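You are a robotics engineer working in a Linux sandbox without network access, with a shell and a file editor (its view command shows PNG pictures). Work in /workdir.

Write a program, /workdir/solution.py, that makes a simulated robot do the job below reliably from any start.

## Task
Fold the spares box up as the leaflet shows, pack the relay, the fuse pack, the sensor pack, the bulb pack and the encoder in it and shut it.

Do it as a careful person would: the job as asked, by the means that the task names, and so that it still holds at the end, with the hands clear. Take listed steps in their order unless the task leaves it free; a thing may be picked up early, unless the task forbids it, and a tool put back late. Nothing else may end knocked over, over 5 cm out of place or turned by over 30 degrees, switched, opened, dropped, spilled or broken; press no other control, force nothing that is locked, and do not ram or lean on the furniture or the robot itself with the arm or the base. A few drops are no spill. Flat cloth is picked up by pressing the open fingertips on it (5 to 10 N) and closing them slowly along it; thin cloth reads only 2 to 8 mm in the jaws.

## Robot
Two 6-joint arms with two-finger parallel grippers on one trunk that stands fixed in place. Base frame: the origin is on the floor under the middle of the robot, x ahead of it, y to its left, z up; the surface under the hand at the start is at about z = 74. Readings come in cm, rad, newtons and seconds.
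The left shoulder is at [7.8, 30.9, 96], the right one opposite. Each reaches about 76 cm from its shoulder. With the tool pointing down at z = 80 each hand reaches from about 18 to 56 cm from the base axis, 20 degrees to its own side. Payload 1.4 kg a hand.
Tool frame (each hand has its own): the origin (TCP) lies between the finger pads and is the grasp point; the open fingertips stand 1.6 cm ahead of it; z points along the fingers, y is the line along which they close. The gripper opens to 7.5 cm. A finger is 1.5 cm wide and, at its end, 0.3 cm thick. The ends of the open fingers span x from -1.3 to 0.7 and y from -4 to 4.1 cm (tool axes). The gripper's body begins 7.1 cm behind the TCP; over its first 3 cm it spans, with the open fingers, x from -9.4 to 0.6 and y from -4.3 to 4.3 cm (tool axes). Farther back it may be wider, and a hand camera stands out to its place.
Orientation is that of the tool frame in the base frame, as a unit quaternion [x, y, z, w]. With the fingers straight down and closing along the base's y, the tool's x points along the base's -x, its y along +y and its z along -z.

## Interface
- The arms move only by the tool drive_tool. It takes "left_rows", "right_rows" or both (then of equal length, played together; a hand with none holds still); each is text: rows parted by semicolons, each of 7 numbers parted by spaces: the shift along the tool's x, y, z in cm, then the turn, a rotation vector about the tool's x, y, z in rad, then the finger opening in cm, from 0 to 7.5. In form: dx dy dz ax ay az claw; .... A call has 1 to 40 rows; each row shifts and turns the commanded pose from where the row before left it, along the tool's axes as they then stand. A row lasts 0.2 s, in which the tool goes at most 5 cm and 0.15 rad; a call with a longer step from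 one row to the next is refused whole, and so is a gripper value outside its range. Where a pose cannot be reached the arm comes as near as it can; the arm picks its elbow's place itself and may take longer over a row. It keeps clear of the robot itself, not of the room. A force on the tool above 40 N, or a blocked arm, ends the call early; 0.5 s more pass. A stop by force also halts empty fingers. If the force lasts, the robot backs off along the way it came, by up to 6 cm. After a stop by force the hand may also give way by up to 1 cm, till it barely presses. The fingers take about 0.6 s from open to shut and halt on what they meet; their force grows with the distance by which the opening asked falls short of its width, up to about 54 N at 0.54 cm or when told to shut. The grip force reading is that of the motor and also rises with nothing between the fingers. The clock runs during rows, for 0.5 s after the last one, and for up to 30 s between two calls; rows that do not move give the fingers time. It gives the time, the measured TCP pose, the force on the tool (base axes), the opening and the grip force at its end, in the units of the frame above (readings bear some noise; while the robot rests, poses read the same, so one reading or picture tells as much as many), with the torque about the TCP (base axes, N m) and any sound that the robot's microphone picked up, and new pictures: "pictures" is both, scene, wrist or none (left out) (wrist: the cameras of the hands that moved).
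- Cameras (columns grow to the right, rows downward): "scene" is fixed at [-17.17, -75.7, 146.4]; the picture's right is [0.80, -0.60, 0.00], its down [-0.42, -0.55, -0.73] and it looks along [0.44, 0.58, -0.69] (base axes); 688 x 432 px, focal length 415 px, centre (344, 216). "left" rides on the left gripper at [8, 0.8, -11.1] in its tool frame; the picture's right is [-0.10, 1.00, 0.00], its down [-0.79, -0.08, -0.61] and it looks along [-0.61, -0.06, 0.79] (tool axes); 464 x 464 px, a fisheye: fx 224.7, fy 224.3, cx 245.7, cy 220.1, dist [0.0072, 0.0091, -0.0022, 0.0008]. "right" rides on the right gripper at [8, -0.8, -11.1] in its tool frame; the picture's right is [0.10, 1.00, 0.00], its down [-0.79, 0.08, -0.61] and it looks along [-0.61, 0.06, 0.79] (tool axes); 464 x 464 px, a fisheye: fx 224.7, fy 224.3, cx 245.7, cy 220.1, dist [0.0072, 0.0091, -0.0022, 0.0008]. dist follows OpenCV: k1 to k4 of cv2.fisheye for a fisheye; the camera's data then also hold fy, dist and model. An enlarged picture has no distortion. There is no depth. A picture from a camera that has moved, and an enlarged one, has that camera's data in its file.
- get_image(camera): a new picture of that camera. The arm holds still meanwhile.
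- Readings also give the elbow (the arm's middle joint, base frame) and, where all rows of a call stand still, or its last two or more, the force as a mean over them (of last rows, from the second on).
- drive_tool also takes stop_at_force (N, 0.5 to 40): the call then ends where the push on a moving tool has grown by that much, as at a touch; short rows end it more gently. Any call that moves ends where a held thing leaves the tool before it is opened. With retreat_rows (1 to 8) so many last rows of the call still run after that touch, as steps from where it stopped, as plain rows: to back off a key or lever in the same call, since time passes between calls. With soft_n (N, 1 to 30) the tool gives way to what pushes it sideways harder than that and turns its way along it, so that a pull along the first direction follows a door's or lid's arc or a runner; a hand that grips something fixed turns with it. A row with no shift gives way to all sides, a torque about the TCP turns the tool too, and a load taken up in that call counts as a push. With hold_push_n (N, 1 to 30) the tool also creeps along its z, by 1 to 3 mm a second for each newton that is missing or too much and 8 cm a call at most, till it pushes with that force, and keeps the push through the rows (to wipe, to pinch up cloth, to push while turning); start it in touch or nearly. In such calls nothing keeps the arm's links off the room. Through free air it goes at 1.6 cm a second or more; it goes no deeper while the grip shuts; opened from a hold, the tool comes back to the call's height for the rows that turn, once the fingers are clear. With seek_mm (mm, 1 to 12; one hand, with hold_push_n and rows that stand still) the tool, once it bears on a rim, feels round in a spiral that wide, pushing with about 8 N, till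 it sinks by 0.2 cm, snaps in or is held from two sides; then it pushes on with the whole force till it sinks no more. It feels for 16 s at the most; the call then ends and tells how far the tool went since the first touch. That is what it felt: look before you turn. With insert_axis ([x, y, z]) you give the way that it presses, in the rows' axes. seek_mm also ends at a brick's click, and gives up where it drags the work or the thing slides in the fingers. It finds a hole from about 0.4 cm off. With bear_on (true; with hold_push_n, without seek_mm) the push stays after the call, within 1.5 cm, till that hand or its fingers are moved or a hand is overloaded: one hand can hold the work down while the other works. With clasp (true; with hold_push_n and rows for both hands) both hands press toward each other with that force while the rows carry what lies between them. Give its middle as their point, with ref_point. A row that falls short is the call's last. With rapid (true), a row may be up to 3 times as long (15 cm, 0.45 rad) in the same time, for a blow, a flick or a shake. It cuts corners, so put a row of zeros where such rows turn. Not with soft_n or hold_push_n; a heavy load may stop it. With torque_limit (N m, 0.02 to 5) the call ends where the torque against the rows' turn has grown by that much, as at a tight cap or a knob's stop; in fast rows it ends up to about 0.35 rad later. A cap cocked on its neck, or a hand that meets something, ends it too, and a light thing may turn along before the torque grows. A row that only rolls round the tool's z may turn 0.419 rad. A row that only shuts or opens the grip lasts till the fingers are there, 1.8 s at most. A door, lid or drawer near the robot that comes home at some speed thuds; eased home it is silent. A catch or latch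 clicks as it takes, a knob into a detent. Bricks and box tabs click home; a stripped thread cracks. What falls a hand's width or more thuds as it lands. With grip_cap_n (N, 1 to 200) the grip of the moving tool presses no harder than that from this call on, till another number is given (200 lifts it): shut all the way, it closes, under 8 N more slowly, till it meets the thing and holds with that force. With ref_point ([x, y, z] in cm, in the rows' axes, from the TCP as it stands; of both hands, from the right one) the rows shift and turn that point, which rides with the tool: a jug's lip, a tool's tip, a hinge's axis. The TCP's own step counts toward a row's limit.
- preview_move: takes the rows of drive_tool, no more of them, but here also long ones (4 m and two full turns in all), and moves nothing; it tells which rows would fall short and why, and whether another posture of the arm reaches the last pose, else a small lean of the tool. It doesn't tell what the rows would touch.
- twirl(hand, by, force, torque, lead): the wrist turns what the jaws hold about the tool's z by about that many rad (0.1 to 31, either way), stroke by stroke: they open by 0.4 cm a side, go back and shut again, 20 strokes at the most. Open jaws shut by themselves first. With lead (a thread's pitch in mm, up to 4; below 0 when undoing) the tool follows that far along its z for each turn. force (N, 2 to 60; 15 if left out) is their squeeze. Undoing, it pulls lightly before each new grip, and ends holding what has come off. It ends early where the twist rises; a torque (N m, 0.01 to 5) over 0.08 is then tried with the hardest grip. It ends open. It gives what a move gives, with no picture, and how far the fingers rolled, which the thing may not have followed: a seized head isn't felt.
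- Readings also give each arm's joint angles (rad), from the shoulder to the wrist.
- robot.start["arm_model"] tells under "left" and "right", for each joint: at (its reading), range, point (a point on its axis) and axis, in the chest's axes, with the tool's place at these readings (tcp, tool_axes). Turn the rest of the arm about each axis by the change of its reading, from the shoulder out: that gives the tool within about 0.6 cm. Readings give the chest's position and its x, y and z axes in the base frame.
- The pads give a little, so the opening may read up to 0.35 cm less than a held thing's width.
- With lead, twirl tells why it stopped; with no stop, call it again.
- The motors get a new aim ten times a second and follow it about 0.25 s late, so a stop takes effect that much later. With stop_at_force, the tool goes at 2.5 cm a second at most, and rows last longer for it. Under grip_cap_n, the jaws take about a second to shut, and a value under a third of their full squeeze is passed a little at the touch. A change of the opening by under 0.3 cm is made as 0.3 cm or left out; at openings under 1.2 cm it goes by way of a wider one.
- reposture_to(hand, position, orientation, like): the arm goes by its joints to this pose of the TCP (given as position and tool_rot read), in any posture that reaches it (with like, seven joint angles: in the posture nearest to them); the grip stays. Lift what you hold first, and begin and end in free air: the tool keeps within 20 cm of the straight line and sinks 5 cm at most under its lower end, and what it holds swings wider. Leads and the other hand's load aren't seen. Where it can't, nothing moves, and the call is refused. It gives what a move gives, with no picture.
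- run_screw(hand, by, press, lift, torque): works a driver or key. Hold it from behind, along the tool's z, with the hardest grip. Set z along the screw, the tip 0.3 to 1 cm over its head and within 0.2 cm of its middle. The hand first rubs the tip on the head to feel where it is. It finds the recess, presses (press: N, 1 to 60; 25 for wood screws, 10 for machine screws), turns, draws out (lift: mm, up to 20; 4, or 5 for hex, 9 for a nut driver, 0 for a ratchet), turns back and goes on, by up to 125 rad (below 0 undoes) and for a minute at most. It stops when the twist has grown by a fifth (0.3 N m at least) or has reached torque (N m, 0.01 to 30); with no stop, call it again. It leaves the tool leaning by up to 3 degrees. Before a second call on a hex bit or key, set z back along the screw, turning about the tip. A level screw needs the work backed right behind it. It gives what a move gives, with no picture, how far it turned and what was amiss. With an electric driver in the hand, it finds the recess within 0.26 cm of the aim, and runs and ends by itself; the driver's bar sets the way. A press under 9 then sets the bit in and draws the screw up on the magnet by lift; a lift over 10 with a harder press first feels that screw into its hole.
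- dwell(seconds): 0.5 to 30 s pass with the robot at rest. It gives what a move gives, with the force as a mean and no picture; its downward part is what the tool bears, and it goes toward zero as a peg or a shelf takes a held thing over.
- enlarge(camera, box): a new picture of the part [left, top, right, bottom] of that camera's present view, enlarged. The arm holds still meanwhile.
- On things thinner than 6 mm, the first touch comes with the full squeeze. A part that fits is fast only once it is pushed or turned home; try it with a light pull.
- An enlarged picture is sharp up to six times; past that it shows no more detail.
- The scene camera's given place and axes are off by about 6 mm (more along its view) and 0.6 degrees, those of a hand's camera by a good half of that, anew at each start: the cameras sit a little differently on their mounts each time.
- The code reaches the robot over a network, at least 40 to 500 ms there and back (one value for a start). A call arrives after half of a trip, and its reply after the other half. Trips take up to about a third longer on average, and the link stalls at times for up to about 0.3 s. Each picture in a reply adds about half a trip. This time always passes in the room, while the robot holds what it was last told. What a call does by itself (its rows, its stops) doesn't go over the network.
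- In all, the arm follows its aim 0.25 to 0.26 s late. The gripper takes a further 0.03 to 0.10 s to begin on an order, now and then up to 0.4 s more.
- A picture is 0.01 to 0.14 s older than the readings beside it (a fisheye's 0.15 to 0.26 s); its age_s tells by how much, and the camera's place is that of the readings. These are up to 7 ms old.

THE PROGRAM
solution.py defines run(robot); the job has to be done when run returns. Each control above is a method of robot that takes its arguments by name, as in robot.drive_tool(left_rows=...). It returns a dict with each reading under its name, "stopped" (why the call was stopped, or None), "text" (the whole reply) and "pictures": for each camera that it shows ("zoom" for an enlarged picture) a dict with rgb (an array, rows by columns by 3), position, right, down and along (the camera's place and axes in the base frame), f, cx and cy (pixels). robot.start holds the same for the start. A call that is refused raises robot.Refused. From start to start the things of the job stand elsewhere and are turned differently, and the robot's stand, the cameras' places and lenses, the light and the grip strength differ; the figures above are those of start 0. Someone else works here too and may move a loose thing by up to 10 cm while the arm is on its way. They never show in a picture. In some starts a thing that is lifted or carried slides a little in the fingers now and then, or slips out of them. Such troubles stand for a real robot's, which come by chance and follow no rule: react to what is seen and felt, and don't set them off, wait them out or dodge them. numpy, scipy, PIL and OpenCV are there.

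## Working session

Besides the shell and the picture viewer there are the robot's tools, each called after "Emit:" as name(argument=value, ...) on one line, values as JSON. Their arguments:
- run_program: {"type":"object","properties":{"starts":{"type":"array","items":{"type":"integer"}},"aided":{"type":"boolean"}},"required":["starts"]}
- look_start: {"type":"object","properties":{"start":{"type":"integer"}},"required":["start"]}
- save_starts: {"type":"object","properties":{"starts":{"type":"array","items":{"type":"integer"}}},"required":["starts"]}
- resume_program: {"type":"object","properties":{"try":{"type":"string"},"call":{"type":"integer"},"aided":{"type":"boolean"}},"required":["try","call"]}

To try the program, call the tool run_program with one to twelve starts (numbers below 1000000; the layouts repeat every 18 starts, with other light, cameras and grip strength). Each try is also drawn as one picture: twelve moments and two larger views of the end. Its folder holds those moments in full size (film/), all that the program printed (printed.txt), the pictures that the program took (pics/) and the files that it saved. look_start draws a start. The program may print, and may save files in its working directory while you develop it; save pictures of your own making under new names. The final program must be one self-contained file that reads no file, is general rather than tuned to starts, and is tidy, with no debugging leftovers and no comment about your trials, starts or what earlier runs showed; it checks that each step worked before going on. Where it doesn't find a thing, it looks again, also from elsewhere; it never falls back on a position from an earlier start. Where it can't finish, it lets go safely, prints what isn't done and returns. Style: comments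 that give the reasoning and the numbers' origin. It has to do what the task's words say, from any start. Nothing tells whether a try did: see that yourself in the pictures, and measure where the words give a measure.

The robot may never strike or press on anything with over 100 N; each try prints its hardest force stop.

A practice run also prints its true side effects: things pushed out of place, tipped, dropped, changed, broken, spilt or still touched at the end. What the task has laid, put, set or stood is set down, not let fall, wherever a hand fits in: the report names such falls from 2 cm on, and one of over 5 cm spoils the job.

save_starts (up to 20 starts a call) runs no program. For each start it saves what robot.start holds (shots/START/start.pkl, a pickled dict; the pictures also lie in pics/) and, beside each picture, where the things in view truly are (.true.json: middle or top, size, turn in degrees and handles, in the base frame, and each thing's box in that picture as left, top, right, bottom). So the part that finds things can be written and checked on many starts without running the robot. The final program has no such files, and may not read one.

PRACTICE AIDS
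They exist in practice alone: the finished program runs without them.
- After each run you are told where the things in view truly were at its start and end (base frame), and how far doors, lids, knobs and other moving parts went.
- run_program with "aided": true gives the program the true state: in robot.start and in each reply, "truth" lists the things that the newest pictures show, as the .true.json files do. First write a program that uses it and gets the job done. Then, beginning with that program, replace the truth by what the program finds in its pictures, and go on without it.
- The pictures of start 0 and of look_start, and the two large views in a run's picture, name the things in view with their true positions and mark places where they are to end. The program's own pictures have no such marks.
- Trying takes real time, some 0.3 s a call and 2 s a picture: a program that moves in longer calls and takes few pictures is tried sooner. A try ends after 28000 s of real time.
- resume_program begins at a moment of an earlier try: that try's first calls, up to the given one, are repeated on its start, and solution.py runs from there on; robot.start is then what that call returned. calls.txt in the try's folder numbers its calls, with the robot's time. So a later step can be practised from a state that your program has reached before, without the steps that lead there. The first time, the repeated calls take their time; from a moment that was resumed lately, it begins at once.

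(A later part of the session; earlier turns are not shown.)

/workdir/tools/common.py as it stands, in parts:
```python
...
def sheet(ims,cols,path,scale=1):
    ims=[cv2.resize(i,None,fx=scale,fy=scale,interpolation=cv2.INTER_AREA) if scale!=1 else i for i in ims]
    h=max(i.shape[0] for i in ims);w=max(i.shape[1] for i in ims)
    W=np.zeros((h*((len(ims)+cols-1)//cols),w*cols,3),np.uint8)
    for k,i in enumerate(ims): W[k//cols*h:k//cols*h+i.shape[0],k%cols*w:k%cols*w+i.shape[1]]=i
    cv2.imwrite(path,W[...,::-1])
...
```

```bash
cd /workdir && ls -la . dev tools runs && cat dev/base.py dev/robo.py
```

```text
.:
total 56
drwxr-xr-x  8 agent agent  4096 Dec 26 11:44 .
drwxr-xr-x 22 root  root   4096 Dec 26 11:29 ..
-rwxr-xr-x  1 agent agent   111 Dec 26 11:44 build.sh
drwxr-xr-x  2 agent agent  4096 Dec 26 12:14 dev
drwxr-xr-x  2 agent agent  4096 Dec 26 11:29 pics
drwxr-xr-x 13 agent agent  4096 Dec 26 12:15 runs
drwxr-xr-x 20 agent agent  4096 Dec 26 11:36 shots
-rw-r--r--  1 agent agent 16988 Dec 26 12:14 solution.py
drwxr-xr-x  3 agent agent  4096 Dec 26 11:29 start0
drwxr-xr-x  2 agent agent  4096 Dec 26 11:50 tools

dev:
total 48
drwxr-xr-x 2 agent agent 4096 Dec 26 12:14 .
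drwxr-xr-x 8 agent agent 4096 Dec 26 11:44 ..
-rw-r--r-- 1 agent agent 3933 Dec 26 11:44 base.py
-rw-r--r-- 1 agent agent 1041 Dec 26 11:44 e1.py
-rw-r--r-- 1 agent agent 1449 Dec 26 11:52 e2.py
-rw-r--r-- 1 agent agent 1613 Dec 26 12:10 e3.py
-rw-r--r-- 1 agent agent 1071 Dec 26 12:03 e4.py
-rw-r--r-- 1 agent agent 2012 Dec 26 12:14 e5.py
-rw-r--r-- 1 agent agent 2422 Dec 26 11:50 flat.py
-rw-r--r-- 1 agent agent 3467 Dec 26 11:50 model.py
-rw-r--r-- 1 agent agent 2389 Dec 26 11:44 robo.py
-rw-r--r-- 1 agent agent 2765 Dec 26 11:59 xh.py

runs:
total 52
drwxr-xr-x 13 agent agent 4096 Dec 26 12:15 .
drwxr-xr-x  8 agent agent 4096 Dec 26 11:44 ..
drwxr-xr-x  4 agent agent 4096 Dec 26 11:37 002_start9
drwxr-xr-x  4 agent agent 4096 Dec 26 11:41 003_start6
drwxr-xr-x  4 agent agent 4096 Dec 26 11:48 004_start17
drwxr-xr-x  4 agent agent 4096 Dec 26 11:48 004_start6
drwxr-xr-x  4 agent agent 4096 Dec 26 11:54 005_start6
drwxr-xr-x  4 agent agent 4096 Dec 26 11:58 006_start6
drwxr-xr-x  4 agent agent 4096 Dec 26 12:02 007_start6
drwxr-xr-x  4 agent agent 4096 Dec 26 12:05 008_start6
drwxr-xr-x  4 agent agent 4096 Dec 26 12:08 009_start6
drwxr-xr-x  4 agent agent 4096 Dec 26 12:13 010_start6
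drwxr-xr-x  4 agent agent 4096 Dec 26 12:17 011_start6

tools:
total 28
drwxr-xr-x 2 agent agent 4096 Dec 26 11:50 .
drwxr-xr-x 8 agent agent 4096 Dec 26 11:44 ..
-rw-r--r-- 1 agent agent 1392 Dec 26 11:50 cal.py
-rw-r--r-- 1 agent agent 1687 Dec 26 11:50 cal2.py
-rw-r--r-- 1 agent agent  948 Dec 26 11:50 common.py
-rw-r--r-- 1 agent agent  770 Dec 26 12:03 fric.py
-rw-r--r-- 1 agent agent  694 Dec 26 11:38 geo0.py
import numpy as np
import cv2
from scipy.spatial.transform import Rotation

UP = np.array([0.0, 0.0, 1.0])
HANDS = ("left", "right")
TIP = np.array([0.0, 0.0, 1.6])


def unit(v):
    v = np.asarray(v, float)
    return v / np.linalg.norm(v)


def rotvec(v):
    return cv2.Rodrigues(np.asarray(v, float))[0]


def logrot(R):
    return Rotation.from_matrix(R).as_rotvec()


def turn(axis, deg):
    return rotvec(unit(axis) * np.radians(deg))


def pose(R=np.eye(3), p=(0, 0, 0)):
    T = np.eye(4)
    T[:3, :3], T[:3, 3] = R, p
    return T


def inv(T):
    return pose(T[:3, :3].T, -T[:3, :3].T @ T[:3, 3])


def apply(T, P):
    return np.asarray(P, float) @ T[:3, :3].T + T[:3, 3]


def about(point, axis, deg):
    R = turn(axis, deg)
    return pose(R, np.asarray(point, float) - R @ point)


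def blend(A, B, t):
    return pose(A[:3, :3] @ rotvec(t * logrot(A[:3, :3].T @ B[:3, :3])), A[:3, 3] + t * (B[:3, 3] - A[:3, 3]))


def frame(z, x):
    z = unit(z)
    x = unit(np.asarray(x, float) - z * np.dot(x, z))
    return np.column_stack([x, np.cross(z, x), z])


def placed(R, at, point=TIP):
    return pose(R, np.asarray(at, float) - R @ np.asarray(point, float))


class Kin:
    L1, L2, L3, OUT, BEND = 26.4, 25.22, 7.4, 2.0, 0.2403
    TCP = np.array([4.4, 0.0, 16.63])

    def __init__(self, start, hand):
        m = start["arm_model"][hand]
        s = -1.0 if hand == "left" else 1.0
        self.sign = np.array([s, 1, 1, 1, -s, s])
        self.zero = np.array([0, 0, 0, 0, np.pi / 2, 0])
        self.base = np.array([*m["point"][0][:2], m["point"][1][2] + start["chest position"][2]])
        ends = np.array([self.own(np.array(m["range"])[:, i]) for i in (0, 1)])
        self.lo, self.hi = ends.min(0), ends.max(0)

    def own(self, reading):
        return (np.delete(np.asarray(reading, float), 2) - self.zero) * self.sign

    def chain(self, q):
        r = np.array([np.cos(q[0]), np.sin(q[0]), 0.0])
        n = np.array([-r[1], r[0], 0.0])
        way = lambda a: np.sin(a) * r + np.cos(a) * UP
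        shoulder = self.base + self.OUT * r
        elbow = shoulder + self.L1 * way(q[1])
        wrist = elbow + self.L2 * way(q[1] + q[2] - self.BEND)
        a = q[1] + q[2] + q[3]
        d, e = way(a), way(a + np.pi / 2)
        cross = wrist + self.L3 * d
        z = np.cos(q[4]) * d + np.sin(q[4]) * n
        y0 = np.cos(q[4]) * n - np.sin(q[4]) * d
        c, s = np.cos(q[5]), np.sin(q[5])
        R = np.column_stack([c * e + s * y0, c * y0 - s * e, z])
        return pose(R, cross + R @ self.TCP), np.array([self.base, shoulder, elbow, wrist, cross, cross]), np.array([UP, n, n, n, -e, z])

    def fk(self, q):
        return self.chain(q)[0]

    def jac(self, q, point=(0, 0, 0)):
        T, P, A = self.chain(q)
        return np.vstack([np.cross(A, apply(T, point) - P).T, A.T])

    def ik(self, T):
        """Joint angles, and how far (rad) they stay inside their ranges; below 0: out of reach."""
        R = T[:3, :3]
        w = T[:3, 3] - R @ self.TCP - self.base
        yaw = np.arctan2(w[1], w[0])
        r = np.array([np.cos(yaw), np.sin(yaw), 0.0])
        n = np.array([-r[1], r[0], 0.0])
        z = R[:, 2]
        side = np.arcsin(np.clip(z @ n, -1, 1))
        a = np.arctan2(z @ r, z[2]) % (2 * np.pi)
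        d, e = np.sin(a) * r + np.cos(a) * UP, np.cos(a) * r - np.sin(a) * UP
        roll = np.arctan2(R[:, 0] @ (np.cos(side) * n - np.sin(side) * d), R[:, 0] @ e)
        k = w - self.L3 * d - self.OUT * r
        x, h = k @ r, k[2]
        c = (x * x + h * h - self.L1 ** 2 - self.L2 ** 2) / (2 * self.L1 * self.L2)
        bend = np.arccos(np.clip(c, -1, 1))
        q1 = np.arctan2(x, h) - np.arctan2(self.L2 * np.sin(bend), self.L1 + self.L2 * np.cos(bend))
        q = np.array([yaw, q1, bend + self.BEND, a - q1 - bend - self.BEND, side, roll])
        return q, min((q - self.lo).min(), (self.hi - q).min(), bend - 0.25 if c < 1 else -0.25 - (c - 1))

LOG = []


class Arms:
    def __init__(self, robot):
        self.robot = robot
        self.last = robot.start
        self.kin = {h: Kin(robot.start, h) for h in HANDS}
        self.cmd = {h: self.at(h) for h in HANDS}
        self.claw = {h: float(np.clip(robot.start[h + "_opening"], 0, 7.5)) for h in HANDS}

    def at(self, h):
        r = self.last
        return pose(Rotation.from_quat(r[h + "_tool_rot"]).as_matrix(), r[h + "_position"])

    def q(self, h):
        return self.kin[h].own(self.last[h + "_joint angles"])

    def play(self, paths, pictures="none", **opt):
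        """paths: hand -> list of (pose, claw), one per row"""
        n = max(len(p) for p in paths.values())
        for i in range(0, n, 40):
            args = {}
            for h, path in paths.items():
                rows = []
                for j in range(i, min(n, i + 40)):
                    T, claw = path[min(j, len(path) - 1)]
                    D = inv(self.cmd[h]) @ T
                    rows.append(" ".join("%.5f" % v for v in (*D[:3, 3], *logrot(D[:3, :3]), claw)))
                    self.cmd[h], self.claw[h] = T, claw
                args[h + "_rows"] = ";".join(rows)
            if pictures != "none" and i + 40 >= n:
                args["pictures"] = pictures
            r = self.robot.drive_tool(**args, **opt)
            self.last = {**self.last, **r}
            LOG.append(({h: self.cmd[h].copy() for h in HANDS}, {k: v for k, v in r.items() if k not in ("pictures", "text")}))
            if r["stopped"]:
                print("STOPPED", r["stopped"])
                for h in paths:
                    self.cmd[h] = self.at(h)
                break
        return r

    def line(self, h, goals, claw=None, step=3.0, spin=0.12):
        out, A, c0 = [], self.cmd[h], self.claw[h]
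        for g in goals:
            B, c1 = g if isinstance(g, tuple) else (g, c0 if claw is None else claw)
            n = int(max(1, np.ceil(np.linalg.norm(B[:3, 3] - A[:3, 3]) / step), np.ceil(np.linalg.norm(logrot(A[:3, :3].T @ B[:3, :3])) / spin)))
            out += [(blend(A, B, (i + 1) / n), c0 + (c1 - c0) * (i + 1) / n) for i in range(n)]
            A, c0 = B, c1
        return out

    def go(self, h, goals, claw=None, step=3.0, spin=0.12, **opt):
        return self.play({h: self.line(h, goals if isinstance(goals, list) else [goals], claw, step, spin)}, **opt)
```

```bash
cd /workdir && cat dev/model.py dev/flat.py dev/xh.py dev/e5.py tools/common.py build.sh
```

```text
# The blank, in cm, in the box's own frame: u across (toward its right side), v along (toward the lid), w up from the
# middle of the card. Each panel: parent, a point of its crease, the crease's axis, and its outline when flat.
CARD = 0.3


def _both(half):
    return half + [(-u, v) for u, v in half[::-1]]


PANELS = {
    "base": (None, (0, 0), (1, 0), _both([(9.65, -8.16), (9.65, 8.16)])),
    "front": ("base", (0, -8.16), (-1, 0), _both([(9.8, -12.95), (9.8, -8.16)])),
    "top": ("front", (0, -12.95), (-1, 0), _both([(9.4, -13.63), (9.4, -12.95)])),
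    "inner": ("top", (0, -13.63), (-1, 0), _both([(9.1, -18.3), (9.4, -13.63)])),
    "back": ("base", (0, 8.16), (1, 0), _both([(9.65, 8.16), (9.65, 13.0)])),
    "lid": ("back", (0, 13.0), (1, 0), _both([(9.25, 13.0), (9.25, 28.32)])),
    "flap": ("lid", (0, 28.32), (1, 0), _both([(8.7, 28.32), (7.55, 32.3)])),
}
for _n, _s in (("R", 1), ("L", -1)):
    _m = lambda pts: [(_s * u, v) for u, v in pts][::_s]
    PANELS["side" + _n] = ("base", (_s * 9.65, 0), (0, -_s), _m([(9.65, -7.82), (14.48, -7.82), (14.48, 7.82), (9.65, 7.82)]))
    PANELS["fear" + _n] = ("side" + _n, (0, -7.82), (-1, 0), _m([(10.0, -13.75), (13.3, -13.75), (14.27, -11.75), (14.27, -7.82), (10.0, -7.82)]))
    PANELS["bear" + _n] = ("side" + _n, (0, 7.82), (1, 0), _m([(10.0, 7.82), (14.27, 7.82), (14.27, 11.4), (13.3, 13.35), (10.0, 13.35)]))
    PANELS["wing" + _n] = ("lid", (_s * 9.17, 0), (0, -_s), _m([(9.17, 13.65), (10.0, 13.85), (11.2, 14.8), (12.4, 16.4), (13.2, 18.0), (13.2, 26.15), (9.17, 27.7)]))


def panel_poses(B, ang):
    """Pose of every panel's flat coordinates, for base pose B and crease angles ang (degrees)."""
    out = {}
    for n, (parent, p, a, _) in PANELS.items():
        out[n] = B if parent is None else out[parent] @ about((*p, 0), (*a, 0), ang.get(n, 0.0))
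    return out


class Cam:
    def __init__(self, pic):
        self.rgb = np.asarray(pic["rgb"])
        U, _, Vt = np.linalg.svd(np.column_stack([pic["right"], pic["down"], pic["along"]]))
        self.T = pose(U @ Vt, pic["position"])
        self.f = np.array([pic["f"], pic.get("fy", pic["f"])])
        self.c = np.array([pic["cx"], pic["cy"]], float) - 0.5
        self.k = pic["dist"] if pic.get("model") == "fisheye" else None

    def pixel(self, P, T=None):
        d = apply(inv(self.T if T is None else T), P)
        if self.k is None:
            return self.c + self.f * d[..., :2] / np.maximum(d[..., 2:], 1e-3)
        r = np.linalg.norm(d[..., :2], axis=-1, keepdims=True) + 1e-9
        t = np.arctan2(r, d[..., 2:])
        return self.c + self.f * d[..., :2] / r * t * np.polyval([*self.k[::-1], 1], t * t)

    def ray(self, px, T=None):
        m = (np.asarray(px, float) - self.c) / self.f
        if self.k is None:
            d = np.concatenate([m, np.ones_like(m[..., :1])], -1)
        else:
            r = np.linalg.norm(m, axis=-1, keepdims=True) + 1e-9
            t = r
            for _ in range(5):
                t = r / np.polyval([*self.k[::-1], 1], t * t)
            d = np.concatenate([m / r * np.sin(t), np.cos(t)], -1)
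        return d / np.linalg.norm(d, axis=-1, keepdims=True) @ (self.T if T is None else T)[:3, :3].T


def sample(img, px):
    px = np.asarray(px, np.float32)
    flat = px.reshape(-1, px.shape[-2], 2)
    out = cv2.remap(img, flat[..., 0], flat[..., 1], cv2.INTER_LINEAR, borderMode=cv2.BORDER_CONSTANT)
    return out.reshape(px.shape[:-1] + img.shape[2:])


def _outline():
    P, N = [], []
    polys = [np.array(p[3], np.float32) for p in PANELS.values()]
    for poly in polys:
        for a, b in zip(poly, np.roll(poly, -1, 0)):
            L = np.linalg.norm(b - a)
            n = np.array([b[1] - a[1], a[0] - b[0]]) / L
            for t in (np.arange(int(L / 0.5)) + 0.5) / max(1, int(L / 0.5)):
                p = a + t * (b - a)
                if all(cv2.pointPolygonTest(o, tuple(map(float, p + d * n)), False) < 0 for o in polys for d in (0.3, 0.8)):
                    P.append((*p, CARD / 2)), N.append((*n, 0))
    return np.array(P), np.array(N)


OUT_P, OUT_N = _outline()


def fit_flat(cam, B, sig=(3.0, 0.1), ranges=(30, 20, 12, 8, 5, 3, 3)):
    f = cv2.GaussianBlur(cam.rgb.astype(np.float32), (0, 0), 0.7)
    tan = (f[..., 0] - f[..., 2]) / (f.sum(2) + 60)
    P, N = apply(B, OUT_P), OUT_N @ B[:3, :3].T
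    x = np.zeros(6)
    T_of = lambda x: cam.T @ pose(rotvec(x[3:]), x[:3])
    for rng in ranges:
        T = T_of(x)
        px = cam.pixel(P, T)
        t = cam.pixel(P + 0.05 * np.cross(N, UP), T) - px
        n = np.c_[t[:, 1], -t[:, 0]] / np.linalg.norm(t, axis=1)[:, None]
        n *= np.sign(((cam.pixel(P + 0.05 * N, T) - px) * n).sum(1))[:, None]
        s = np.arange(-rng - 3, rng + 3.01, 0.5)
        line = px[:, None] + s[None, :, None] * n[:, None]
        prof, col = sample(tan, line), sample(f, line)
        warm = col[..., 0] - col[..., 2]
        g = (warm[:, 4:-8] - warm[:, 8:-4]) * (prof[:, :-12] > 0.06) * (prof[:, 12:] < -0.06)
        i = g.argmax(1)
        ok = (g.max(1) > 15) & (i > 0) & (i < g.shape[1] - 1)
        k = np.arange(len(i)); ic = np.clip(i, 1, g.shape[1] - 2)
        sub = 0.5 * (g[k, ic - 1] - g[k, ic + 1]) / np.minimum(g[k, ic - 1] - 2 * g[k, ic] + g[k, ic + 1], -1e-6)
        hit = px + (s[6:-6][i] + 0.5 * np.clip(sub, -.5, .5))[:, None] * n
        if ok.sum() < 10: return None, 0, 0, None
        for _ in range(4):
            res = lambda x: ((cam.pixel(P[ok], T_of(x)) - hit[ok]) * n[ok]).sum(1)
            r = res(x)
            J = np.array([(res(x + 1e-4 * e) - r) / 1e-4 for e in np.eye(6)]).T
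            w = 1 / (1 + (r / (rng / 4)) ** 2)
            W = np.repeat(1 / np.array(sig) ** 2, 3) * 10
            x -= np.linalg.solve(J.T @ (J * w[:, None]) + np.diag(W), J.T @ (w * r) + W * x)
    return T_of(x), int((abs(r) < 1.2).sum()), float(np.median(abs(r))), (hit[ok], r)

import pickle
np.set_printoptions(precision=2,suppress=True,linewidth=200)
SHORT={'front wall':'front','wall top':'top','inner wall':'inner','left front ear':'fearL','right front ear':'fearR','left back ear':'bearL','right back ear':'bearR','left side':'sideL','right side':'sideR','back wall':'back','lid':'lid','lid flap':'flap','left lid wing':'wingL','right lid wing':'wingR'}
class X(Arms):
    def __init__(s,robot):
        super().__init__(robot); s.E={h:np.eye(4) for h in HANDS}; s.ang={}; s.B=None; s.cur=None; s.pt=TIP
        s.tr(robot.start,'start')
    def tr(s,r,tag=''):
        seen={}
        for t in r.get('truth',[]):
            if t['name']=='spares box':
                s.B=pose(turn(UP,t['yaw']),[*t['centre'][:2],74.15]); seen['b']=(*t['centre'][:2],int(t['yaw']))+((t['centre'][2],t['tilt']) if t['tilt'] or t['centre'][2]>74.25 else ())
            elif t['name'][11:] in SHORT:
                n=SHORT[t['name'][11:]]; s.ang[n]=t['now']
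                if abs(t['now'])>0.5: seen[n]=t['now']
        f=' '.join('%s tip%s F%s op%.2f'%(h[0],apply(inv(s.B)@s.E[h]@s.at(h),s.pt),np.array(r[h+'_force']).round(0),r[h+'_opening']) for h in HANDS if h+'_force' in r and h==s.cur)
        snd=[l for l in r['text'].split('\n') if 'sound' in l or 'heard' in l]
        print('%.0f'%r.get('time_s',0),tag,seen,f,*snd)
    def w(s,h,T): return inv(s.E[h])@s.B0@T
    def cal(s,h):
        r=s.play({h:[(s.cmd[h],s.claw[h])]*2},pictures='wrist')
        cam=Cam(r['pictures'][h]);T,n,m,_=fit_flat(cam,s.B0)
        s.E[h]=T@inv(cam.T); print('cal',h,n,m)
    def mv(s,h,goals,tag=None,pic='wrist',**kw):
        goals=goals if isinstance(goals,list) else [goals]; s.cur=h
        G=[(s.w(h,g[0]),g[1]) if isinstance(g,tuple) else s.w(h,g) for g in goals]
        for g in G:
            q,m=s.kin[h].ik(g[0] if isinstance(g,tuple) else g)
            if m<0: print('unreachable',h,q,m)
        r=s.go(h,G,pictures=pic if tag else 'none',**kw)
        if tag: s.tr(r,tag)
        return r
    def zoom(s,P,half=16):
        c=Cam(s.robot.start['pictures']['scene']) if 'scene' in s.robot.start['pictures'] else s.sc
        p=apply(s.B0,P);x,y=c.pixel(p);w=half*c.f[0]/np.linalg.norm(p-c.T[:3,3])
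        return s.robot.enlarge(camera='scene',box=[int(x-w),int(y-w*.62),int(x+w),int(y+w*.62)])
    def servo(s,h,T,n=2,claw=None):
        G=s.w(h,T); s.cur=h
        s.go(h,G,claw=claw)
        for i in range(n):
            M=s.at(h); C=s.cmd[h]
            s.go(h,pose(G[:3,:3]@M[:3,:3].T@C[:3,:3],C[:3,3]+G[:3,3]-M[:3,3]))
    def rel(s,h,d,tag=None,pic='none',**kw):
        s.cur=h; C=s.cmd[h].copy(); C[:3,3]+=s.E[h][:3,:3].T@s.B0[:3,:3]@np.array(d,float)
        r=s.go(h,C,pictures=pic,**kw)
        if tag: s.tr(r,tag)
        return r

R0=frame([0,0,-1],[0,1,0])
Rw=lambda lam: turn([0,1,0],lam)@R0
outer=lambda op: np.array([0,op/2,1.6]); inner=lambda op: np.array([0,-op/2,1.6])
def straddle(A,h,V,tops,cap):
    op0=7.5
    A.B0=A.B.copy(); A.pt=outer(op0);u=15.0
    A.mv(h,placed(Rw(2),[u,V,3],outer(op0)),claw=op0,grip_cap_n=200)
    A.servo(h,placed(Rw(2),[u,V,1],outer(op0)),1)
    A.rel(h,[0,0,-3.0],step=.7)
    op=op0-1.0
    C=inv(A.B0)@A.E[h]@A.cmd[h]
    A.play({h:[(A.w(h,pose(C[:3,:3],C[:3,3]+[(op0-op)*.5*t,0,0])),op0+(op-op0)*t) for t in (.33,.66,1)]})
    C=inv(A.B0)@A.E[h]@A.cmd[h]
    P0=apply(C,inner(op));A.claw[h]=0
    for top in tops:
        A.mv(h,[placed(turn([0,1,0],-top)@C[:3,:3],P0-[0,0,top/20],inner(op))],'tilt%d'%top,step=.5,spin=.04,grip_cap_n=cap)
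    A.go(h,A.cmd[h],claw=7.5,grip_cap_n=200)
    A.rel(h,[0,0,5],'release',pic='wrist')
def run(robot):
    A=X(robot);A.B0=A.B.copy()
    h='right';V=2
    Rh=frame([0,0.55,-0.83],[0.3,-1,0])
    A.mv('left',[placed(Rh,[0,-16,18]),placed(Rh,[-3,-10,9])],claw=0);A.cal('left')
    A.mv(h,placed(Rw(8),[15.3,V,7],outer(7.5)),claw=7.5);A.cal(h)
    straddle(A,h,V,(7,14),13)
    straddle(A,h,V,(8,16,22),13)
    A.B0=A.B.copy()
    A.mv('left',[placed(Rh,[-3,-5,2])])
    A.mv('left',[placed(Rh,[-2.5,-7,-4.5])],'hold',step=1)
    A.B0=A.B.copy()
    OP=4.5;pad=outer(OP);A.pt=pad
    A.mv(h,placed(Rw(28),[15.5,V,3],pad),claw=OP)
    A.servo(h,placed(Rw(28),[15.2,V,1.0],pad),1)
    A.rel(h,[0,0,-.9],'down',step=.5)
    A.mv(h,placed(Rw(28),[12.5,V,0.2],pad),'wedge',step=.5)
    lo=20
    for top in (45,70,90,110,130,150):
        arc=lambda a,r=2.5: placed(Rw(np.interp(a,[30,90,150],[28,5,-22])),[9.65+r*np.cos(np.radians(a))-.6,V,max(.3,r*np.sin(np.radians(a)))+.2],pad)
        A.mv(h,[arc(a) for a in range(lo,top+1,5)],'to%d'%top,step=.6)
        A.mv(h,[placed(Rw(20),[14.3,V,1.0],pad)],'release',step=1)
    A.tr(robot.dwell(seconds=20));A.tr(robot.get_image(camera='right'),'later')
    A.zoom([10,0,2],14)
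    pickle.dump(LOG,open('log.pkl','wb'))
import sys,json,glob,pickle,numpy as np,cv2
np.set_printoptions(precision=3,suppress=True,linewidth=200)
def load_src(*names):
    g={}
    exec(compile('\n'.join(open('/workdir/dev/'+n+'.py').read() for n in names),'src','exec'),g)
    return g
def pic(path):
    d=json.load(open(path[:-4]+'.json'));d['rgb']=cv2.imread(path)[...,::-1].copy();return d
def sheet(ims,cols,path,scale=1):
    ims=[cv2.resize(i,None,fx=scale,fy=scale,interpolation=cv2.INTER_AREA) if scale!=1 else i for i in ims]
    h=max(i.shape[0] for i in ims);w=max(i.shape[1] for i in ims)
    W=np.zeros((h*((len(ims)+cols-1)//cols),w*cols,3),np.uint8)
    for k,i in enumerate(ims): W[k//cols*h:k//cols*h+i.shape[0],k%cols*w:k%cols*w+i.shape[1]]=i
    cv2.imwrite(path,W[...,::-1])
def truth0(s):
    T={}
    for c in ['scene','left','right']:
        for t in json.load(open(f'/workdir/shots/{s}/pics/000_{c}.true.json'))['things']: T.setdefault(t['name'],t)
    return T
#!/bin/bash
cd /workdir; cat "$@" > solution.py; python3 -c "import ast;ast.parse(open('solution.py').read())"
```

View /workdir/start0/pics/000_scene.png

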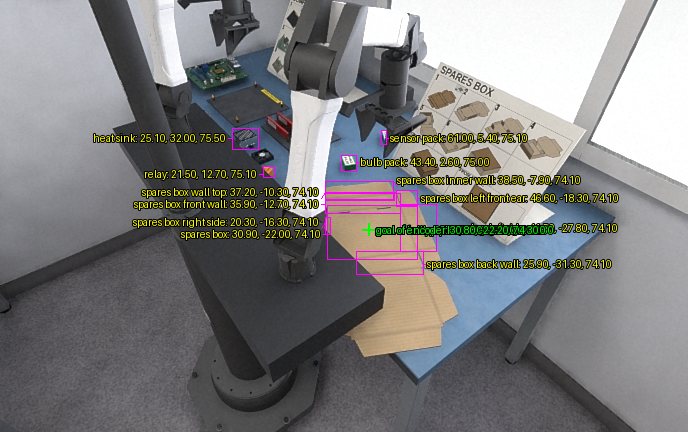

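```bash
cd /workdir && ls pics runs/002_start9/pics runs/003_start6/pics runs/011_start6 runs/011_start6/pics | head -120; cat runs/011_start6/printed.txt; cat runs/011_start6/calls.txt
```

```text
pics:

runs/002_start9/pics:
000_left.json
000_left.png
000_right.json
000_right.png
000_scene.json
000_scene.png
001_zoom.json
001_zoom.png
002_zoom.json
002_zoom.png
003_zoom.json
003_zoom.png
004_zoom.json
004_zoom.png
005_zoom.json
005_zoom.png
006_zoom.json
006_zoom.png
007_zoom.json
007_zoom.png

runs/003_start6/pics:
000_left.json
000_left.png
000_right.json
000_right.png
000_scene.json
000_scene.png
058_zoom.json
058_zoom.png
059_right.json
059_right.png
061_zoom.json
061_zoom.png
063_zoom.json
063_zoom.png
064_right.json
064_right.png
065_zoom.json
065_zoom.png
068_zoom.json
068_zoom.png
070_zoom.json
070_zoom.png

runs/011_start6:
calls.txt
film
film.png
log.pkl
pics
printed.txt
solution.py

runs/011_start6/pics:
000_left.json
000_left.png
000_right.json
000_right.png
000_scene.json
000_scene.png
002_left.json
002_left.png
005_right.json
005_right.png
012_right.json
012_right.png
013_right.json
013_right.png
015_right.json
015_right.png
023_right.json
023_right.png
024_right.json
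024_right.png
025_right.json
025_right.png
028_right.json
028_right.png
030_left.json
030_left.png
036_right.json
036_right.png
038_right.json
038_right.png
039_right.json
039_right.png
040_right.json
040_right.png
042_right.json
042_right.png
043_right.json
043_right.png
045_right.json
045_right.png
046_right.json
046_right.png
048_right.json
048_right.png
049_right.json
049_right.png
051_right.json
051_right.png
052_right.json
052_right.png
054_right.json
054_right.png
057_right.json
057_right.png
058_zoom.json
058_zoom.png
0 start {'b': (41.3, -9.2, -175)} 
cal left 237 0.11441720502049367
cal right 164 0.13086752006973498
16 tilt7 {'b': (41.5, -9.2, -175), 'sideR': 7.6} r tip[15.25  1.94  0.42] F[-7. -1. 17.] op6.34
17 tilt14 {'b': (41.5, -9.2, -175), 'sideR': 17.6} r tip[15.12  1.96  1.2 ] F[-6. -1. 16.] op6.20
19 release {'b': (41.5, -9.2, -175), 'sideR': 1.6} r tip[15.76  2.3   3.12] F[ 1.  2. -4.] op7.49
26 tilt8 {'b': (41.5, -9.2, -175), 'sideR': 9.4} r tip[15.29  2.15  0.49] F[-4.  2. 15.] op6.07
28 tilt16 {'b': (41.5, -9.2, -175), 'sideR': 19.9} r tip[15.18  2.18  1.41] F[-6. -1. 15.] op5.87
29 tilt22 {'b': (41.4, -9.2, -175), 'sideR': 6.3} r tip[14.68  2.17  1.73] F[-4. -3. 14.] op4.06
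STOPPED stopped in row 2 (left hand): the arm was blocked (arm near the other arm); the commanded pose is now the measured one
32 release {'b': (41.6, -9.3, -175), 'sideR': 6.3} r tip[16.16  2.57  3.11] F[-1. -0.  0.] op7.49
34 hold {'b': (41.6, -9.3, -175), 'sideR': 6.3} l tip[ -6.57 -12.64   8.11] F[ 2. -2.  4.] op0.00
STOPPED stopped in row 1 (left hand): the arm was blocked (arm near the other arm); the commanded pose is now the measured one
39 down {'b': (41.6, -9.3, -175), 'sideR': 6.3} r tip[14.96  1.71  0.57] F[ 0. -1.  2.] op4.49
40 wedge {'b': (43.4, -9.4, -176), 'sideR': 6.3} r tip[14.54  2.07  0.32] F[-4. -2.  2.] op4.49
43 to45 {'b': (44.6, -9.5, -176), 'sideR': 6.4} r tip[14.17  2.06  1.53] F[-0.  3. -5.] op4.49
44 release {'b': (44.6, -9.5, -176), 'sideR': 6.4} r tip[17.17  2.04  0.9 ] F[ 2.  2. -2.] op4.49
48 to70 {'b': (44.6, -9.5, -176), 'sideR': 6.4} r tip[12.94  1.72  2.79] F[-5. -5.  2.] op4.49
49 release {'b': (44.6, -9.5, -176), 'sideR': 6.4} r tip[17.28  1.92  0.9 ] F[ 3.  4. -3.] op4.49
54 to90 {'b': (44.6, -9.5, -176), 'sideR': 6.4} r tip[12.09  1.65  2.92] F[-6. -5.  1.] op4.49
55 release {'b': (44.6, -9.5, -176), 'sideR': 6.4} r tip[17.33  1.94  0.8 ] F[ 3.  2. -1.] op4.49
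61 to110 {'b': (44.6, -9.5, -176), 'sideR': 6.4} r tip[11.55  1.75  2.87] F[-4. -2.  0.] op4.49
63 release {'b': (44.6, -9.5, -176), 'sideR': 6.4} r tip[17.59  1.93  0.34] F[ 2.  6. -2.] op4.49
68 to130 {'b': (44.6, -9.5, -176), 'sideR': 6.4} r tip[11.54  1.76  2.84] F[-5. -2.  1.] op4.49
70 release {'b': (44.6, -9.5, -176), 'sideR': 6.4} r tip[17.27  1.7   0.43] F[3. 1. 1.] op4.49
77 to150 {'b': (44.6, -9.5, -176), 'sideR': 6.4} r tip[11.67  1.77  2.75] F[-4. -3.  2.] op4.49
79 release {'b': (43.2, -9.6, -178), 'sideR': 5.4} r tip[15.29  1.83  0.41] F[ 2. -2.  5.] op4.49
100  {'b': (43.2, -9.6, -178), 'sideR': 5.4} r tip[15.29  1.83  0.41] F[ 1. -1.  5.] op4.49
0 later {'b': (43.2, -9.6, -178), 'sideR': 5.4} 
1 3.6 s drive_tool
2 4.5 s drive_tool
3 8.0 s drive_tool
4 8.9 s drive_tool
5 10.0 s drive_tool
6 10.7 s drive_tool
7 11.5 s drive_tool
8 13.0 s drive_tool
9 14.2 s drive_tool
10 15.6 s drive_tool
11 16.9 s drive_tool
12 17.9 s drive_tool
13 18.9 s drive_tool
14 20.1 s drive_tool
15 20.9 s drive_tool
16 21.6 s drive_tool
17 23.2 s drive_tool
18 24.4 s drive_tool
19 25.8 s drive_tool
20 27.7 s drive_tool
21 29.4 s drive_tool
22 31.5 s drive_tool
23 32.4 s drive_tool
24 33.2 s drive_tool
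25 34.2 s drive_tool
26 34.8 s drive_tool
27 37.0 s drive_tool
28 37.7 s drive_tool
29 38.7 s drive_tool
30 40.4 s drive_tool
31 42.6 s drive_tool
32 44.0 s drive_tool
33 47.6 s drive_tool
34 49.2 s drive_tool
35 53.6 s drive_tool
36 55.4 s drive_tool
37 60.6 s drive_tool
38 62.8 s drive_tool
39 68.3 s drive_tool
40 70.5 s drive_tool
41 76.7 s drive_tool
42 79.0 s drive_tool
43 99.7 s dwell
44 99.7 s get_image
45 99.8 s enlarge
```

```bash
cd /workdir && cat shots/6/pics/000_scene.true.json | python3 -c "
import json,sys
d=json.load(sys.stdin)
for k in d:
    if k!='things': print(k,d[k])
for t in d['things']: print(t)
"
```

```text
time_s 0.0
{'name': 'spares box', 'centre': [41.3, -9.2, 74.1], 'size': [19.3, 16.3, 0.3], 'yaw': -175.0, 'tilt': 0, 'foot_top_z': [74.0, 74.3], 'box': [299, 196, 405, 263]}
{'name': 'relay', 'centre': [25.2, 11.3, 75.1], 'size': [3.6, 2.8, 2.2], 'yaw': -124.0, 'tilt': 0, 'foot_top_z': [74.0, 76.1], 'box': [253, 177, 270, 194]}
{'name': 'spares box inside', 'top': [41.4, -9.4, 74.3], 'size': [16.6, 12.6], 'yaw': -175.0}
{'name': 'fuse pack', 'centre': [32.4, 21.8, 74.9], 'size': [5.5, 3.0, 1.8], 'yaw': -107.0, 'tilt': 0, 'foot_top_z': [74.0, 75.8], 'box': [273, 147, 286, 165]}
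{'name': 'sensor pack', 'centre': [41.8, 17.6, 75.1], 'size': [6.6, 3.0, 2.2], 'yaw': -118.0, 'tilt': 0, 'foot_top_z': [74.0, 76.2]}
{'name': 'bulb pack', 'centre': [64.5, 19.7, 75.0], 'size': [4.8, 3.4, 2.0], 'yaw': 35.0, 'tilt': 0, 'foot_top_z': [74.0, 76.0], 'box': [386, 130, 406, 147]}
{'name': 'encoder', 'centre': [33.7, 14.4, 75.2], 'size': [3.8, 3.8, 2.4], 'yaw': -2.0, 'tilt': 0, 'foot_top_z': [74.0, 76.4], 'box': [284, 163, 299, 179]}
{'name': 'spares box right side', 'centre': [29.3, -10.2, 74.1], 'moves': 'turns', 'axis': [-0.09, 1.0, 0.0], 'pivot': [31.7, -10.0, 74.1], 'now': 0.0, 'shut_open': [90.0, 0.0], 'box': [280, 218, 325, 269]}
{'name': 'processor fan', 'centre': [30.1, 31.0, 74.7], 'size': [5.0, 5.0, 1.5], 'yaw': -90.0, 'tilt': 0, 'foot_top_z': [74.0, 75.5], 'box': [252, 131, 274, 148]}
{'name': 'processor', 'centre': [41.1, 28.2, 76.0], 'size': [3.8, 3.8, 0.4], 'yaw': -90.0, 'tilt': 0, 'foot_top_z': [75.8, 76.2]}
{'name': 'spares box right back ear', 'centre': [30.2, -20.7, 74.1], 'handles': [[30.8, -22.7, 74.1]], 'moves': 'turns', 'axis': [-1.0, -0.09, 0.0], 'pivot': [29.9, -18.0, 74.1], 'now': 0.0, 'shut_open': [90.0, 0.0], 'box': [305, 263, 334, 286]}
{'name': 'spares box right front ear', 'centre': [28.4, 0.5, 74.1], 'handles': [[28.6, 2.8, 74.1]], 'moves': 'turns', 'axis': [1.0, 0.09, 0.0], 'pivot': [28.6, -2.4, 74.1], 'now': -0.0, 'shut_open': [90.0, 0.0], 'box': [275, 203, 298, 223]}
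{'name': 'spares box back wall', 'centre': [42.2, -19.7, 74.1], 'moves': 'turns', 'axis': [-1.0, -0.09, 0.0], 'pivot': [42.0, -17.3, 74.1], 'now': -0.0, 'shut_open': [90.0, 0.0], 'box': [325, 239, 415, 279]}
{'name': 'red memory module', 'centre': [40.4, 39.2, 76.4], 'size': [13.3, 0.6, 3.2], 'yaw': -90.0, 'tilt': 0, 'foot_top_z': [74.8, 78.0], 'box': [285, 96, 298, 124]}
{'name': 'coin cell', 'centre': [47.1, 28.2, 76.0], 'size': [2.0, 2.0, 0.3], 'yaw': -90.0, 'tilt': 0, 'foot_top_z': [75.8, 76.1]}
{'name': 'spares box front wall', 'centre': [40.4, 1.3, 74.1], 'moves': 'turns', 'axis': [1.0, 0.09, 0.0], 'pivot': [40.6, -1.1, 74.1], 'now': -0.0, 'shut_open': [90.0, 0.0], 'box': [291, 184, 373, 217]}
```

```bash
cd /workdir && python3 -c "
import sys;sys.path.insert(0,'tools')
from common import *
ims=[cv2.imread(f'runs/002_start9/pics/00{i}_zoom.png')[...,::-1] for i in range(1,8)]
print([i.shape for i in ims])
sheet(ims,3,'pics/leaf.png',0.6)
"
```

```text
[(432, 688, 3), (432, 688, 3), (432, 688, 3), (432, 688, 3), (432, 688, 3), (432, 688, 3), (432, 688, 3)]
```

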